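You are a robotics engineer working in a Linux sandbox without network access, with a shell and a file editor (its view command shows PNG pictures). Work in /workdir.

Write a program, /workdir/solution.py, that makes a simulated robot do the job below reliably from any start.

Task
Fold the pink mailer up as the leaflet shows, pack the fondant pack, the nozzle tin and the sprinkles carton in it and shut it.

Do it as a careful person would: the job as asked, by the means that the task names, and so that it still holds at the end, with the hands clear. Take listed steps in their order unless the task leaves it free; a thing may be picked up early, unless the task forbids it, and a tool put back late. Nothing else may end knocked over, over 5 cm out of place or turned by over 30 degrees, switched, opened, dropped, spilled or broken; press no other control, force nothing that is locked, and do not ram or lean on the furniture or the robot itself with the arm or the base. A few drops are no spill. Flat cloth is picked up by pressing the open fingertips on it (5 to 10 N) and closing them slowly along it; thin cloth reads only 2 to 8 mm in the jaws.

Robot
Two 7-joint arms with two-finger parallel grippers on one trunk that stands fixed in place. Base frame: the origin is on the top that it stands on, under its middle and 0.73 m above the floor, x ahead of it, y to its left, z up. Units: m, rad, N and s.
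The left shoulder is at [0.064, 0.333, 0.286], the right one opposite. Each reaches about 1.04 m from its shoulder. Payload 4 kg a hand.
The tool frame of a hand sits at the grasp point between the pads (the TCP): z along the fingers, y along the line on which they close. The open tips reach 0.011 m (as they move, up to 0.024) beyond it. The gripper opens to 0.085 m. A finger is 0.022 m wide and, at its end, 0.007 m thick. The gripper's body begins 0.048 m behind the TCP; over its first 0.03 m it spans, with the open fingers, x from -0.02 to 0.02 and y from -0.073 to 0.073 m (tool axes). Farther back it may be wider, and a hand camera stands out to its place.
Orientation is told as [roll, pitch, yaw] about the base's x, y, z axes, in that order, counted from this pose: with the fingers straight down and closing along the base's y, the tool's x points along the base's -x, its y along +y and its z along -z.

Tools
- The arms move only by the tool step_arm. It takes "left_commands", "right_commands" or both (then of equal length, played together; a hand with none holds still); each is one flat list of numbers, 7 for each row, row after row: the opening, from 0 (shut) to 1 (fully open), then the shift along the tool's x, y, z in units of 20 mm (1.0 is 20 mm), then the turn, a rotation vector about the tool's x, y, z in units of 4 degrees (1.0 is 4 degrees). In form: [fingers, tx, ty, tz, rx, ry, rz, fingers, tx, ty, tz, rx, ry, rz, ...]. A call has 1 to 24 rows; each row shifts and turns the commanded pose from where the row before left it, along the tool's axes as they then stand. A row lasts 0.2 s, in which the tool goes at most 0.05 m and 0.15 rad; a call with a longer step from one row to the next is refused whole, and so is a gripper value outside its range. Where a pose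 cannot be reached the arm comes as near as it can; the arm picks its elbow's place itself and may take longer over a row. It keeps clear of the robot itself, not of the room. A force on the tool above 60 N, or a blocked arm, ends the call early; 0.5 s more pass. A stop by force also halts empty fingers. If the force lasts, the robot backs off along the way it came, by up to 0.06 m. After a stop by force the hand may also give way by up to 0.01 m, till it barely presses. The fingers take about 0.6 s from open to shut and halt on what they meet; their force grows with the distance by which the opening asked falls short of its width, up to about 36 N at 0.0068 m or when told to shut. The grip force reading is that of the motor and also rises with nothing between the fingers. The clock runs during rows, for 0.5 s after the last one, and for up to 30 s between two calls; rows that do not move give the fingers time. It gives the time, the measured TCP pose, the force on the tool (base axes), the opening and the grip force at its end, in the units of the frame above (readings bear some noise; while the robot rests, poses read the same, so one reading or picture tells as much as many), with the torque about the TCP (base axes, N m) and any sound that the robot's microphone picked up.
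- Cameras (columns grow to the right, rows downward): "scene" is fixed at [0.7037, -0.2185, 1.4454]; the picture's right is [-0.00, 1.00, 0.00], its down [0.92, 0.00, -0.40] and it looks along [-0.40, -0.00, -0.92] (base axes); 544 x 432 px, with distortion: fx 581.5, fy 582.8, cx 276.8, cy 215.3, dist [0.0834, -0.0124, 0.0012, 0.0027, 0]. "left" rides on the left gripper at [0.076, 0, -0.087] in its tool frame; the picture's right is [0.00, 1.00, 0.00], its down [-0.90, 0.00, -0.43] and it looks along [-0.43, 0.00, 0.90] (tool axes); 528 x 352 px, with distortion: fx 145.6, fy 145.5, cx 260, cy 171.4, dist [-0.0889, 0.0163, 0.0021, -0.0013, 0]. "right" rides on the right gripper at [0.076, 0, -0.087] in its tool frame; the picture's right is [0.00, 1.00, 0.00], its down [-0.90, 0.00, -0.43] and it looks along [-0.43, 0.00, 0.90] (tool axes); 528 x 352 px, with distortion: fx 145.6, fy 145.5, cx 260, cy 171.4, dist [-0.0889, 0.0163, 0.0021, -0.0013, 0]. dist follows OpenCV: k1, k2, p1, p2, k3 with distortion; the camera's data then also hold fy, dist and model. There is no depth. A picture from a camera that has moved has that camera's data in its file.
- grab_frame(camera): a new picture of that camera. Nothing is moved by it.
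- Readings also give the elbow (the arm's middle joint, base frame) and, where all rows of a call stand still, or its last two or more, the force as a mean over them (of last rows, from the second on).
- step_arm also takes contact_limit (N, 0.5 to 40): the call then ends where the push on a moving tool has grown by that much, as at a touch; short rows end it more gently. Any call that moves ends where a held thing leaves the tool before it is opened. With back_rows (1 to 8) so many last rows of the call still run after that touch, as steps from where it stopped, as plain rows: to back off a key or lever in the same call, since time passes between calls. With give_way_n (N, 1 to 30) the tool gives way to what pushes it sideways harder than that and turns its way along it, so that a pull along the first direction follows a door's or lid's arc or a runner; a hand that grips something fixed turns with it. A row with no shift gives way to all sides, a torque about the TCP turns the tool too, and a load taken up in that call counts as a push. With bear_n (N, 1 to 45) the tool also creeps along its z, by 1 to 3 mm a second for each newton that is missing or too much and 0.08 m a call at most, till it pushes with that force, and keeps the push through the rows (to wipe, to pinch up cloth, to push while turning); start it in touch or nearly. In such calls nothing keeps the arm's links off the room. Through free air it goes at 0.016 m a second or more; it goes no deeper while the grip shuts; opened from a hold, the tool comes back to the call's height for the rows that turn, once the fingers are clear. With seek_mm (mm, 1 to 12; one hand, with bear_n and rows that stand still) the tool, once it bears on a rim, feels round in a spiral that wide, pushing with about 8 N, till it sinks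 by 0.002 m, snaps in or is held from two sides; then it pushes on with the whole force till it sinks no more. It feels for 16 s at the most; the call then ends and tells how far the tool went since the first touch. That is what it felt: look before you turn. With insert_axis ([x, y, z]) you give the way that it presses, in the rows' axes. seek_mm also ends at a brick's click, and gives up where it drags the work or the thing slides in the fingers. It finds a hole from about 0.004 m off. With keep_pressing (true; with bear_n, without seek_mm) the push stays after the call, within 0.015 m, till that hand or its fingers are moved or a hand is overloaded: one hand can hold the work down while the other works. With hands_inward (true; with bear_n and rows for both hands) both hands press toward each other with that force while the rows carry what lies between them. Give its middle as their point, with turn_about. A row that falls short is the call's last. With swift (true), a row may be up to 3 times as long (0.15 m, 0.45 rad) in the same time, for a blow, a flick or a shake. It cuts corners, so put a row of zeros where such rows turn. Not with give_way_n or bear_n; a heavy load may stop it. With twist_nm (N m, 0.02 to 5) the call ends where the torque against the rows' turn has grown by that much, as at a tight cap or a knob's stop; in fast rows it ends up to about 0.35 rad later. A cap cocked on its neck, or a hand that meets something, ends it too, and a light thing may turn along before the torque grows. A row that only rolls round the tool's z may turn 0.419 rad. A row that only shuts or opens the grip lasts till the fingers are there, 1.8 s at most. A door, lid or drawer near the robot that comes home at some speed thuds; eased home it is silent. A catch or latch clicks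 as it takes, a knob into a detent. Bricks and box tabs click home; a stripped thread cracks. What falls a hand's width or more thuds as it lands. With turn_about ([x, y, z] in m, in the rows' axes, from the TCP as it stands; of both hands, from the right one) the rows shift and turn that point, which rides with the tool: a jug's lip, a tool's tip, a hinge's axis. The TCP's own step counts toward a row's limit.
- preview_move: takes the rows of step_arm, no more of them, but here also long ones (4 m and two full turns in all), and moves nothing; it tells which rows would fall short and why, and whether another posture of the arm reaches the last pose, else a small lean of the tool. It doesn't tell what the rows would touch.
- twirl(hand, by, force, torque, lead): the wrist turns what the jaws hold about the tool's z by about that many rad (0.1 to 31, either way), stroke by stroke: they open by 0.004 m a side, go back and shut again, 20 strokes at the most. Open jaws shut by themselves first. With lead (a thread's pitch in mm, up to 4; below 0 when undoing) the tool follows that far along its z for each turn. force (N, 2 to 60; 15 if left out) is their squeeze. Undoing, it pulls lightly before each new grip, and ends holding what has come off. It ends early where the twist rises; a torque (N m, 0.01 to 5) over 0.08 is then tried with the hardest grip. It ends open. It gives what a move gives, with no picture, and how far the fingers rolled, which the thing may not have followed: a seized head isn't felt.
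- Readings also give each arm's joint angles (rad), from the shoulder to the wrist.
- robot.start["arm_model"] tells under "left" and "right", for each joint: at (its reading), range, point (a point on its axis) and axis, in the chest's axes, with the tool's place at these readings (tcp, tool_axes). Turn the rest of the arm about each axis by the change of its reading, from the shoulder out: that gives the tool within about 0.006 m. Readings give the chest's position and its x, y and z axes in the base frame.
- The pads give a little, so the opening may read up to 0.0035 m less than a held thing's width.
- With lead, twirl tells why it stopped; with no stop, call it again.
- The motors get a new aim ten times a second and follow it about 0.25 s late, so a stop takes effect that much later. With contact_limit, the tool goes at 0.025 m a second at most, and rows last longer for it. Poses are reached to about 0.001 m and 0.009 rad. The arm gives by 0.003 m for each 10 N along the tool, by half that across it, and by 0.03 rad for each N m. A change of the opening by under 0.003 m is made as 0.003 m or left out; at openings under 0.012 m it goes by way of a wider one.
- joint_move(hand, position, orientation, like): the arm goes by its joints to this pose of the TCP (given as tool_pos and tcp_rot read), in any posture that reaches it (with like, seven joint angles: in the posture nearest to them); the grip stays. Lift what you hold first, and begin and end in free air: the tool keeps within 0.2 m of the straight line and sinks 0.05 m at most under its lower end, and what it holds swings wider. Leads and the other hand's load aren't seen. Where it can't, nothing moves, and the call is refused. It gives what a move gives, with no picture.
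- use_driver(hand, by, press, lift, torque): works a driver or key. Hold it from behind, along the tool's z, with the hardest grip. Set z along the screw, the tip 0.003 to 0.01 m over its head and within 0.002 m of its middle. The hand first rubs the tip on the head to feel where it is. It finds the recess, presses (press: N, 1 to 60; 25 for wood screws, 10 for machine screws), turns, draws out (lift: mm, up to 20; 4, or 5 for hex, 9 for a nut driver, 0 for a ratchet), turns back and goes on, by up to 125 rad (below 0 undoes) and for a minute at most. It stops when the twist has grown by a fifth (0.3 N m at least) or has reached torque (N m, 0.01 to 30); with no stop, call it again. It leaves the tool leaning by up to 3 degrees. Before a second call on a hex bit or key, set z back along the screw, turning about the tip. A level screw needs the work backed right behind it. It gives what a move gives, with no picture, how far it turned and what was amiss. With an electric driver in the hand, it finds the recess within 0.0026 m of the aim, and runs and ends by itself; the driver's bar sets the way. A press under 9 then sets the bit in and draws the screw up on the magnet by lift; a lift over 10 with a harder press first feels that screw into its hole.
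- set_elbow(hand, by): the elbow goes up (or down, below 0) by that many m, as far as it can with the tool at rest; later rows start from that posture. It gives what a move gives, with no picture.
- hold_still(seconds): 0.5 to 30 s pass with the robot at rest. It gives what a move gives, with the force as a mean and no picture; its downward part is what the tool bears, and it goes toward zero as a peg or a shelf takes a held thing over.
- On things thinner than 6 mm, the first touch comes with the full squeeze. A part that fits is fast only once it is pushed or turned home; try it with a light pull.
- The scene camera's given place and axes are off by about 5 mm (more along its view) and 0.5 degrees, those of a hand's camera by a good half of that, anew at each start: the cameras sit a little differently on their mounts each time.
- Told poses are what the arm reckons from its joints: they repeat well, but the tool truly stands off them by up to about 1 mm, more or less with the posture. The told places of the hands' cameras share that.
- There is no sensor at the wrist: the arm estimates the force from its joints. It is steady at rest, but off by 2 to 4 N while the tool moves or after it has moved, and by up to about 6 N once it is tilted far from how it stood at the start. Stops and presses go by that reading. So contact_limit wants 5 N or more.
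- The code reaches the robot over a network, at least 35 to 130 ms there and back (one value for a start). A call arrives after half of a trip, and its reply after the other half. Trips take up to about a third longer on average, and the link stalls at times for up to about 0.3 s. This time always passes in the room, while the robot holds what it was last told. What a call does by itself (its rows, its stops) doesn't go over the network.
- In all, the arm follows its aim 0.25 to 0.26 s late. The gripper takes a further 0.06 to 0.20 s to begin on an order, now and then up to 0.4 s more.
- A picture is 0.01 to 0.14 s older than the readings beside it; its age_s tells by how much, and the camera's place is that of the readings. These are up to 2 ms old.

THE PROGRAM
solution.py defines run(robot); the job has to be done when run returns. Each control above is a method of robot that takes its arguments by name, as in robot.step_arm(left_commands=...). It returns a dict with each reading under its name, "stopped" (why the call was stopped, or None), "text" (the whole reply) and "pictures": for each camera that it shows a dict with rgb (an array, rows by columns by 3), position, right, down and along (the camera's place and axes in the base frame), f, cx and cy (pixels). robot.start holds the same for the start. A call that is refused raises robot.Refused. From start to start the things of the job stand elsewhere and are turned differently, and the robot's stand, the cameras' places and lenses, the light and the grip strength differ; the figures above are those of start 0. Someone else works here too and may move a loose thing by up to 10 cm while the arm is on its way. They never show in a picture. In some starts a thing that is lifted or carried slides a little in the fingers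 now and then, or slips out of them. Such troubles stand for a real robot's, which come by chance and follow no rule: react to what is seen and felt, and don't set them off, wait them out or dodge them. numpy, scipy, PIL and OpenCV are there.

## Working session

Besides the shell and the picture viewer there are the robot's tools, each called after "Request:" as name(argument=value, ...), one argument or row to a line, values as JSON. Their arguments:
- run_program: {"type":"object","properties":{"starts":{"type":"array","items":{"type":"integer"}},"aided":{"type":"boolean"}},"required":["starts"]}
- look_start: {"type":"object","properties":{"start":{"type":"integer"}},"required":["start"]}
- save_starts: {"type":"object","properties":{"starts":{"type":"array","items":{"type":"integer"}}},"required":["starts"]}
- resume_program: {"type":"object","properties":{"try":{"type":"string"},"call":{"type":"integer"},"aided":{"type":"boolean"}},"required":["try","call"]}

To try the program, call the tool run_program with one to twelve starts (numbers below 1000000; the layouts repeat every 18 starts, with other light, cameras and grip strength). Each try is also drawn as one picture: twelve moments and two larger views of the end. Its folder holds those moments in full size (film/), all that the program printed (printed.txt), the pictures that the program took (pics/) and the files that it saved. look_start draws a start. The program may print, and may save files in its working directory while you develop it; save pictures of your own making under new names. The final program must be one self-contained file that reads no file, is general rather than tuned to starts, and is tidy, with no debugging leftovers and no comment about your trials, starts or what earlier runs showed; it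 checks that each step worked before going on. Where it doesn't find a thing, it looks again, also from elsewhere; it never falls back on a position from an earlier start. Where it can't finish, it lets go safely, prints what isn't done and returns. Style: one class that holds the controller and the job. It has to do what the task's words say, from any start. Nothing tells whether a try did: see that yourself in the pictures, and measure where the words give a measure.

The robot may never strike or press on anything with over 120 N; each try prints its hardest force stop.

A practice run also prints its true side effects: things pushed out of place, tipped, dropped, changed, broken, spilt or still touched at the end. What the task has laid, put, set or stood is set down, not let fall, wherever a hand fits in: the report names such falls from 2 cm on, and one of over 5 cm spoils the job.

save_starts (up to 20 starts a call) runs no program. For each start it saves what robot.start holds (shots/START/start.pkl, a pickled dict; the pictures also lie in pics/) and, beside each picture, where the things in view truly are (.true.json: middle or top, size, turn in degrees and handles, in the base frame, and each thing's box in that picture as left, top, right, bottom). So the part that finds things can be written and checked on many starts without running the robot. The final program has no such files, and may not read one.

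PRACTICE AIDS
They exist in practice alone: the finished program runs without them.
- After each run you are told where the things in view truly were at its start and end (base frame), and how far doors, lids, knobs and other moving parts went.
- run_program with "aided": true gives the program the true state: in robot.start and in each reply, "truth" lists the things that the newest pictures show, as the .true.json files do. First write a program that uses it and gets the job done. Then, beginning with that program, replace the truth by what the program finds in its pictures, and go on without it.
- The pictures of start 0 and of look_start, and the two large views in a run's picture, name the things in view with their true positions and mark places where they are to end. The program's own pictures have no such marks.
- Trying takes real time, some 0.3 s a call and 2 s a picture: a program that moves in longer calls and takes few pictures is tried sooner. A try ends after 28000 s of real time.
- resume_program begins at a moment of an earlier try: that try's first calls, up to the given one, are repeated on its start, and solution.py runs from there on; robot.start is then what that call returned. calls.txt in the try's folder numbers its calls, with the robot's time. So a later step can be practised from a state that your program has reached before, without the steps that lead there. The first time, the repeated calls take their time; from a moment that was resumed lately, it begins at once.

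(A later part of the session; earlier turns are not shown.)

```bash
cd /workdir && ls -d runs/* 2>/dev/null | tail -15; ls; sed -n 1,200p solution.py
```

```text
runs/091_start169
runs/091_start171
runs/091_start172
runs/091_start185
runs/091_start186
runs/091_start189
runs/091_start190
runs/092_start146
runs/092_start158
runs/092_start159
runs/092_start161
runs/092_start163
runs/092_start164
runs/092_start166
runs/092_start169
__pycache__
dev
geo.py
pics
runs
shots
solution.py
src
start0
v
"""Folds the pink mailer, packs three things in it and shuts it.

Lengths are in mm and angles in degrees. The mailer's frame has its origin on the table under the middle of
the floor panel, u along the length and v toward the lid; `side` is +1 or -1 for the two ends of u.
"""
import itertools
import re
from types import SimpleNamespace

import cv2
import numpy as np
from scipy.optimize import least_squares
from scipy.spatial import cKDTree
from scipy.spatial.distance import cdist
from scipy.spatial.transform import Rotation

HANDS = ('left', 'right')
CAMERAS = (*HANDS, 'scene')
SIDES = (1, -1)
SITE = ('x', 'y', 'yaw')
FLANK = {'left': 1, 'right': -1}
OTHER = {'left': 'right', 'right': 'left'}
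X, Y, Z = np.eye(3)
WORLD = np.eye(4)
FINGERS_DOWN = np.diag([-1., 1., -1.])
SHOULDER = {hand: np.array([60, 330 * FLANK[hand], 286.]) for hand in HANDS}
WRIST = np.array([0, 0, -309, 1.])
UPPER_ARM, FOREARM = 420, 314
RESTING_JOINTS = [0., .19, 0., 2.05, 0., .9, -1.6]
TUCKING_JOINTS = [-1.2, 1.22, -.23, 2.23, -.47, 1.2, -1.]
NEAREST_WRIST = 256
CARRY_HEIGHT = 36
SINKING_SPEED = 85

# Where the fingertips take a back ear to raise the back wall: v and height, while that wall lies flat.
EAR_CORNER, EAR_ROOT = (72, 42), (76.5, 31.5)

# The arms' columns and the post between them, as balls: x, y, z, radius.
TRUNK = np.array([(60, y, z, 50) for y in (-330, 330) for z in range(10, 300, 25)]
                 + [(0, 0, z, 53) for z in (10, 40)] + [(x, 0, 95, 30) for x in range(-100, 51, 25)]
                 + [(45 - z / 4, 0, z, 32) for z in range(120, 620, 25)], float)

# The things in the order of packing: their size, the share of their top that is printed pale, their place along u.
ITEMS = {'fondant pack': ((75, 42, 24), .58, -38), 'nozzle tin': ((70, 40, 22), 0, 38),
         'sprinkles carton': ((72, 38, 25), .35, 0)}

# Panels of the flat blank: parent, a point on the hinge, the hinge's axis, outline.
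PANELS = {
    'floor': (None, (0, 56.5), -X, [(-103, -56.5), (103, -56.5), (103, 56.5), (-103, 56.5)]),
    'front': ('floor', (0, -56.5), -X, [(-100, -114), (100, -114), (100, -56.5), (-100, -56.5)]),
    'back': ('floor', (0, 56.5), X, [(-100, 56.5), (100, 56.5), (100, 114.3), (-100, 114.3)]),
    'lid': ('back', (0, 114.3), X, [(-92, 114.3), (92, 114.3), (92, 224), (-92, 224)]),
    'tuck': ('lid', (0, 224), X, [(-87.5, 224), (87.5, 224), (87.5, 258), (75, 275), (-75, 275), (-87.5, 258)]),
}
for k in SIDES:
    for panel, parent, outline in (
            ('front ear', 'front', [(100, -59.5), (151.5, -60), (151.5, -96), (126, -110), (100, -113)]),
            ('back ear', 'back', [(100, 59.5), (151.5, 60), (151.5, 96), (126, 110), (100, 113)]),
            ('outer', 'floor', [(103, -57), (161.3, -57), (161.3, 57), (103, 57)]),
            ('rim', ('outer', k), [(161.3, -54), (168.2, -54), (168.2, 54), (161.3, 54)]),
            ('inner', ('rim', k), [(168.2, -53.5), (224.3, -50.3), (224.3, 50.3), (168.2, 53.5)]),
            ('wing', 'lid', [(92, 116), (105, 119), (118, 131), (131, 146), (140.5, 165), (140.5, 199), (92, 218)])):
        PANELS[panel, k] = (parent, (k * outline[0][0], 0), -k * Y, [(k * u, v) for u, v in outline])
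FLOOR_CORNERS = [(*corner, 0) for corner in PANELS['floor'][3]]

# Where the mailer lies for each stage (x, y, yaw). Its lid points toward the robot and rises beside the post,
# and the leaning wrists stay within 0.42 m of the trunk.
PLACES = {'flat': (300, 0, 90), 'raising': (315, -58, 120), 'raised': (235, -70, 90), 'first end': (206, -88, 90),
          'second end': (235, 112, 70), 'packing': (245, 0, 90), 'shutting': (166, -90, 90)}


def unit(vector):
    return np.asarray(vector, float) / np.maximum(np.linalg.norm(vector, axis=-1, keepdims=True), 1e-9)


def sin(angle):
    return np.sin(np.radians(angle))


def cos(angle):
    return np.cos(np.radians(angle))


def heading(vector):
    return np.degrees(np.arctan2(vector[1], vector[0]))


def wrap(angle):
    return (angle + 180) % 360 - 180


def square(size):
    return np.ones((size, size), np.uint8)


def frame(origin=(0, 0, 0), axes=np.eye(3)):
    pose = np.eye(4)
    pose[:3, :3], pose[:3, 3] = axes, origin
    return pose


def turn(axis, angle, about=(0, 0, 0)):
    axes = cv2.Rodrigues(np.radians(angle) * np.asarray(axis, float))[0]
    return frame(about - axes @ about, axes)


def on_table(x, y, yaw):
    return frame((x, y, 0)) @ turn(Z, yaw)


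def carry(pose, points):
    return np.asarray(points, float) @ pose[:3, :3].T + pose[:3, 3]


def up(pose, height):
    return frame((0, 0, height)) @ pose


def drawn_back(pose, distance):
    return pose @ frame((0, 0, -distance))


def mismatch(pose, other):
    """How far two poses are apart, as the shift of points 100 mm from their origin."""
    return np.abs((pose - other) * (100, 100, 100, 1)).max()


def tip_reach(gap):
    return np.sqrt(57 ** 2 - (gap / 2 - 5.7) ** 2) - 33


def aim(point, camera, lean=(0, 0), gap=0., x=0., y=0.):
    """The tool pose that puts the fingertips, taken at (x, y) of the tool's axes, on a point.

    The hand's camera stands toward the heading `camera`, and the wrist leans toward +u and +v by `lean`.
    """
    along = -unit([*np.tan(np.radians(lean)), 1])
    across = unit(np.cross(along, [cos(camera), sin(camera), 0]))
    axes = np.column_stack([np.cross(across, along), across, along])
    return frame(point - axes @ [x, y, tip_reach(gap)], axes)


def glide(start, goal, count):
    """Places (x, y, yaw) from one to another; a half turn goes clockwise."""
    swing = wrap(goal[2] - start[2] + 60) - 60
    return np.linspace(start, (*goal[:2], start[2] + swing), count + 1)[1:]


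def flap_path(length, radius, top, squeeze=10):
    """Where a finger's edge goes, as (distance out from the hinge, height), to lift a flat flap and to fold it over.

    The finger aims inside the flap's edge by `squeeze`, so that the flap rises with it by friction.
    """
    lift = [((length - squeeze) * cos(a), length * sin(a) - a / 10) for a in (0, 4, 8, 14, 20, 26, 32, 38, 44)]
    over = [(radius * cos(a) + 1.5 * sin(a), 1.5 + radius * sin(a) - 1.5 * cos(a)) for a in np.linspace(80, top, 7)]
    return lift, [(.45 * length, .75 * length)] + over


def lid_frame(tilt):
    """The lid's frame on the standing back wall: the origin on its hinge and z along it."""
    return frame((0, np.interp(tilt, (-3, 30), (59.5, 55.2)), 59.3)) @ turn(X, tilt)


def hand_balls(pose, gap):
    """Balls that fill a hand; the first four are its fingertips."""
    y, z = gap / 2, tip_reach(gap)
    half = [(5, y + 3, z - 5, 6), (-5, y + 3, z - 5, 6), (0, y + 4, z - 22, 11), (0, y + 13, z - 46, 16),
            (0, y / 2 + 30, -58, 18), (0, y / 2 + 6, -48, 18), (0, 36, -82, 26), (60, 22, -155, 30)]
    balls = np.array([(x, side * y, z, radius) for x, y, z, radius in half for side in SIDES]
                     + [(0, 0, -72, 26), (79, 0, -100, 25), (-40, 0, -102, 23), (0, 0, -309, 52)]
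                     + [(0, 0, z, 43) for z in range(-120, -280, -38)], float)
    balls[:, :3] = carry(pose, balls[:, :3])
    return balls


def arm_span(hand, pose):
    """The way from an arm's shoulder to its wrist."""
    return (pose @ WRIST)[:3] - SHOULDER[hand]


def clearance(balls, others):
    return (cdist(balls[:, :3], others[:, :3]) - balls[:, 3:] - others[:, 3]).min(initial=1e3)


class MailerJob:
    """Steers the two arms, finds the things in the pictures and does the job."""

    def __init__(self, robot):
        self.robot, self.last, self.clicks = robot, {}, 0
        self.mishaps = (RuntimeError, ValueError, robot.Refused)
        self.note(robot.start)
        self.target = {hand: self.measured(hand) for hand in HANDS}
        self.gap = {hand: min(85, self.opening(hand)) for hand in HANDS}
        self.edge_points, self.face_points = self.trace_blank()
        self.white = {camera: np.zeros(2) for camera in CAMERAS}
        self.belief = dict.fromkeys(['x', 'y', 'yaw', *PANELS, *itertools.product(CAMERAS, (*range(6), 'blur'))], 0.)
        self.expected, self.done = {}, set()
        self.things, self.touched, self.packed, self.held = {}, set(), [], None
        self.overview, self.tried, self.room = [], [], 450
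```

```bash
cd /workdir && grep -n "#" solution.py | head -80
```

```text
35:# Where the fingertips take a back ear to raise the back wall: v and height, while that wall lies flat.
38:# The arms' columns and the post between them, as balls: x, y, z, radius.
43:# The things in the order of packing: their size, the share of their top that is printed pale, their place along u.
47:# Panels of the flat blank: parent, a point on the hinge, the hinge's axis, outline.
66:# Where the mailer lies for each stage (x, y, yaw). Its lid points toward the robot and rises beside the post,
67:# and the leaning wrists stay within 0.42 m of the trunk.
201:    # ---- Readings ----
226:    # ---- Moves ----
376:    # ---- Pictures ----
477:    # ---- Finding the mailer ----
680:    # ---- Finding the things ----
752:    # ---- Looking round ----
798:    # ---- Carrying the things ----
1150:    # ---- Folding ----
1503:    # ---- Shutting ----
1634:    # ---- The job ----
```

```bash
cd /workdir && ls runs/091_start169; for d in runs/084_* runs/085_* runs/091_*; do echo -n "$d: "; grep -h -i -o -E "hardest[^.]*\.[0-9]* ?N|hardest[^\n]{0,80}" $d/*.txt 2>/dev/null | head -1; echo; done | grep -v '^$' | head -50; sed -n 1634,1681p solution.py
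```

```text
calls.txt
film
film.png
pics
printed.txt
solution.py
runs/084_start140: 
runs/084_start141: 
runs/084_start142: 
runs/084_start143: 
runs/084_start144: 
runs/084_start145: 
runs/084_start146: 
runs/084_start147: 
runs/084_start148: 
runs/084_start149: 
runs/084_start150: 
runs/084_start151: 
runs/085_start152: 
runs/085_start153: 
runs/085_start154: 
runs/085_start155: 
runs/085_start156: 
runs/085_start157: 
runs/085_start158: 
runs/085_start159: 
runs/085_start160: 
runs/085_start161: 
runs/085_start162: 
runs/085_start163: 
runs/091_start164: 
runs/091_start165: 
runs/091_start166: 
runs/091_start167: 
runs/091_start168: 
runs/091_start169: 
runs/091_start171: 
runs/091_start172: 
runs/091_start185: 
runs/091_start186: 
runs/091_start189: 
runs/091_start190: 
    # ---- The job ----

    def attempt(self, what, step, hands=HANDS, tries=9):
        """Runs a step. After a mishap these hands withdraw and the step begins again."""
        for count in range(tries):
            try:
                if count:
                    self.withdraw(hands)
                return step(count > 0)
            except self.mishaps as trouble:
                print(f'Trouble while {what}: {trouble}.')
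        raise RuntimeError(f'{what} keeps failing')

    def steps(self):
        def folding(folds, action, *arguments):
            def step(again):
                if again:
                    self.review(folds)
                action(*arguments)
            return step

        return [('looking for the mailer and the things', lambda again: self.survey()),
                ('clearing the table', lambda again: self.clear_table()),
                ('folding the front wall', folding(['front'], self.fold_front)),
                *(('creasing the flaps of an end', folding([], self.crease_side, side)) for side in SIDES),
                ('locking the first end', folding(['back', ('outer', 1)], self.first_end)),
                ('locking the second end', folding([('outer', -1)], self.second_end)),
                *((f'packing the {name}', lambda again, name=name: self.pack(name, again)) for name in ITEMS),
                ('lowering the lid', folding(['lid', ('wing', 1), ('wing', -1)], self.lower_lid)),
                ('tucking the lid in', folding(['lid', 'tuck'], self.shut))]

    def run(self):
        steps = self.steps()
        try:
            while steps:
                self.attempt(*steps[0])
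                steps.pop(0)
            print('The mailer is folded, packed and shut.')
        except RuntimeError as trouble:
            print(f'Stopped: {trouble}. Not done: ' + '; '.join(what for what, _ in steps) + '.')
            try:
                self.withdraw()
            except self.mishaps as trouble:
                print(f'The hands are open but could not move aside: {trouble}.')


def run(robot):
    MailerJob(robot).run()
```

```bash
cd /workdir && for d in runs/084_* runs/085_* runs/091_*; do echo "$d: $(grep -c '' $d/printed.txt) lines; last: $(tail -1 $d/printed.txt)"; grep -i -E "force|60" $d/printed.txt | cut -c1-220; done
```

```text
runs/084_start140: 2 lines; last: The mailer is folded, packed and shut.
runs/084_start141: 1 lines; last: The mailer is folded, packed and shut.
runs/084_start142: 1 lines; last: The mailer is folded, packed and shut.
runs/084_start143: 1 lines; last: The mailer is folded, packed and shut.
runs/084_start144: 3 lines; last: The mailer is folded, packed and shut.
runs/084_start145: 2 lines; last: The mailer is folded, packed and shut.
runs/084_start146: 2 lines; last: The mailer is folded, packed and shut.
Trouble while creasing the flaps of an end: stopped in row 4 (left hand): the force on the tool passed its limit at 60 N (the readings are from after the stop); the commanded pose is now the measured one.
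runs/084_start147: 1 lines; last: The mailer is folded, packed and shut.
runs/084_start148: 3 lines; last: The mailer is folded, packed and shut.
runs/084_start149: 4 lines; last: The mailer is folded, packed and shut.
runs/084_start150: 2 lines; last: The mailer is folded, packed and shut.
runs/084_start151: 4 lines; last: The mailer is folded, packed and shut.
runs/085_start152: 1 lines; last: The mailer is folded, packed and shut.
runs/085_start153: 1 lines; last: The mailer is folded, packed and shut.
runs/085_start154: 2 lines; last: The mailer is folded, packed and shut.
runs/085_start155: 6 lines; last: The mailer is folded, packed and shut.
runs/085_start156: 1 lines; last: The mailer is folded, packed and shut.
runs/085_start157: 3 lines; last: The mailer is folded, packed and shut.
runs/085_start158: 1 lines; last: The mailer is folded, packed and shut.
runs/085_start159: 1 lines; last: The mailer is folded, packed and shut.
runs/085_start160: 2 lines; last: The mailer is folded, packed and shut.
runs/085_start161: 4 lines; last: The mailer is folded, packed and shut.
Trouble while creasing the flaps of an end: stopped in row 3 (right hand): the force on the tool passed its limit at 60 N (the readings are from after the stop); the commanded pose is now the measured one.
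runs/085_start162: 1 lines; last: The mailer is folded, packed and shut.
runs/085_start163: 3 lines; last: The mailer is folded, packed and shut.
Trouble while pressing the tabs home: stopped in row 3 (left hand): the force on the tool passed its limit at 60 N (the readings are from after the stop); the commanded pose is now the measured one.
runs/091_start164: 2 lines; last: The mailer is folded, packed and shut.
Trouble while folding the front wall: stopped in row 6 (right hand): the force on the tool passed its limit at 60 N (the readings are from after the stop); the commanded pose is now the measured one.
runs/091_start165: 3 lines; last: The mailer is folded, packed and shut.
runs/091_start166: 1 lines; last: The mailer is folded, packed and shut.
runs/091_start167: 1 lines; last: The mailer is folded, packed and shut.
runs/091_start168: 2 lines; last: The mailer is folded, packed and shut.
Trouble while creasing the flaps of an end: stopped in row 4 (right hand): the force on the tool passed its limit at 60 N (the readings are from after the stop); the commanded pose is now the measured one.
runs/091_start169: 4 lines; last: The mailer is folded, packed and shut.
Trouble while creasing the flaps of an end: stopped in row 3 (right hand): the force on the tool passed its limit at 60 N (the readings are from after the stop); the commanded pose is now the measured one.
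runs/091_start171: 3 lines; last: The mailer is folded, packed and shut.
Trouble while folding the front wall: stopped in row 3 (right hand): the force on the tool passed its limit at 60 N (the readings are from after the stop); the commanded pose is now the measured one.
runs/091_start172: 3 lines; last: The mailer is folded, packed and shut.
Trouble while creasing the flaps of an end: stopped in row 3 (right hand): the force on the tool passed its limit at 60 N (the readings are from after the stop); the commanded pose is now the measured one.
runs/091_start185: 3 lines; last: The mailer is folded, packed and shut.
Trouble while folding the front wall: stopped in row 3 (left hand): the force on the tool passed its limit at 60 N (the readings are from after the stop); the commanded pose is now the measured one.
runs/091_start186: 1 lines; last: The mailer is folded, packed and shut.
runs/091_start189: 1 lines; last: The mailer is folded, packed and shut.
runs/091_start190: 3 lines; last: The mailer is folded, packed and shut.
Trouble while folding the front wall: stopped in row 6 (left hand): the force on the tool passed its limit at 60 N (the readings are from after the stop); the commanded pose is now the measured one.
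Trouble while creasing the flaps of an end: stopped in row 4 (right hand): the force on the tool passed its limit at 60 N (the readings are from after the stop); the commanded pose is now the measured one.
```

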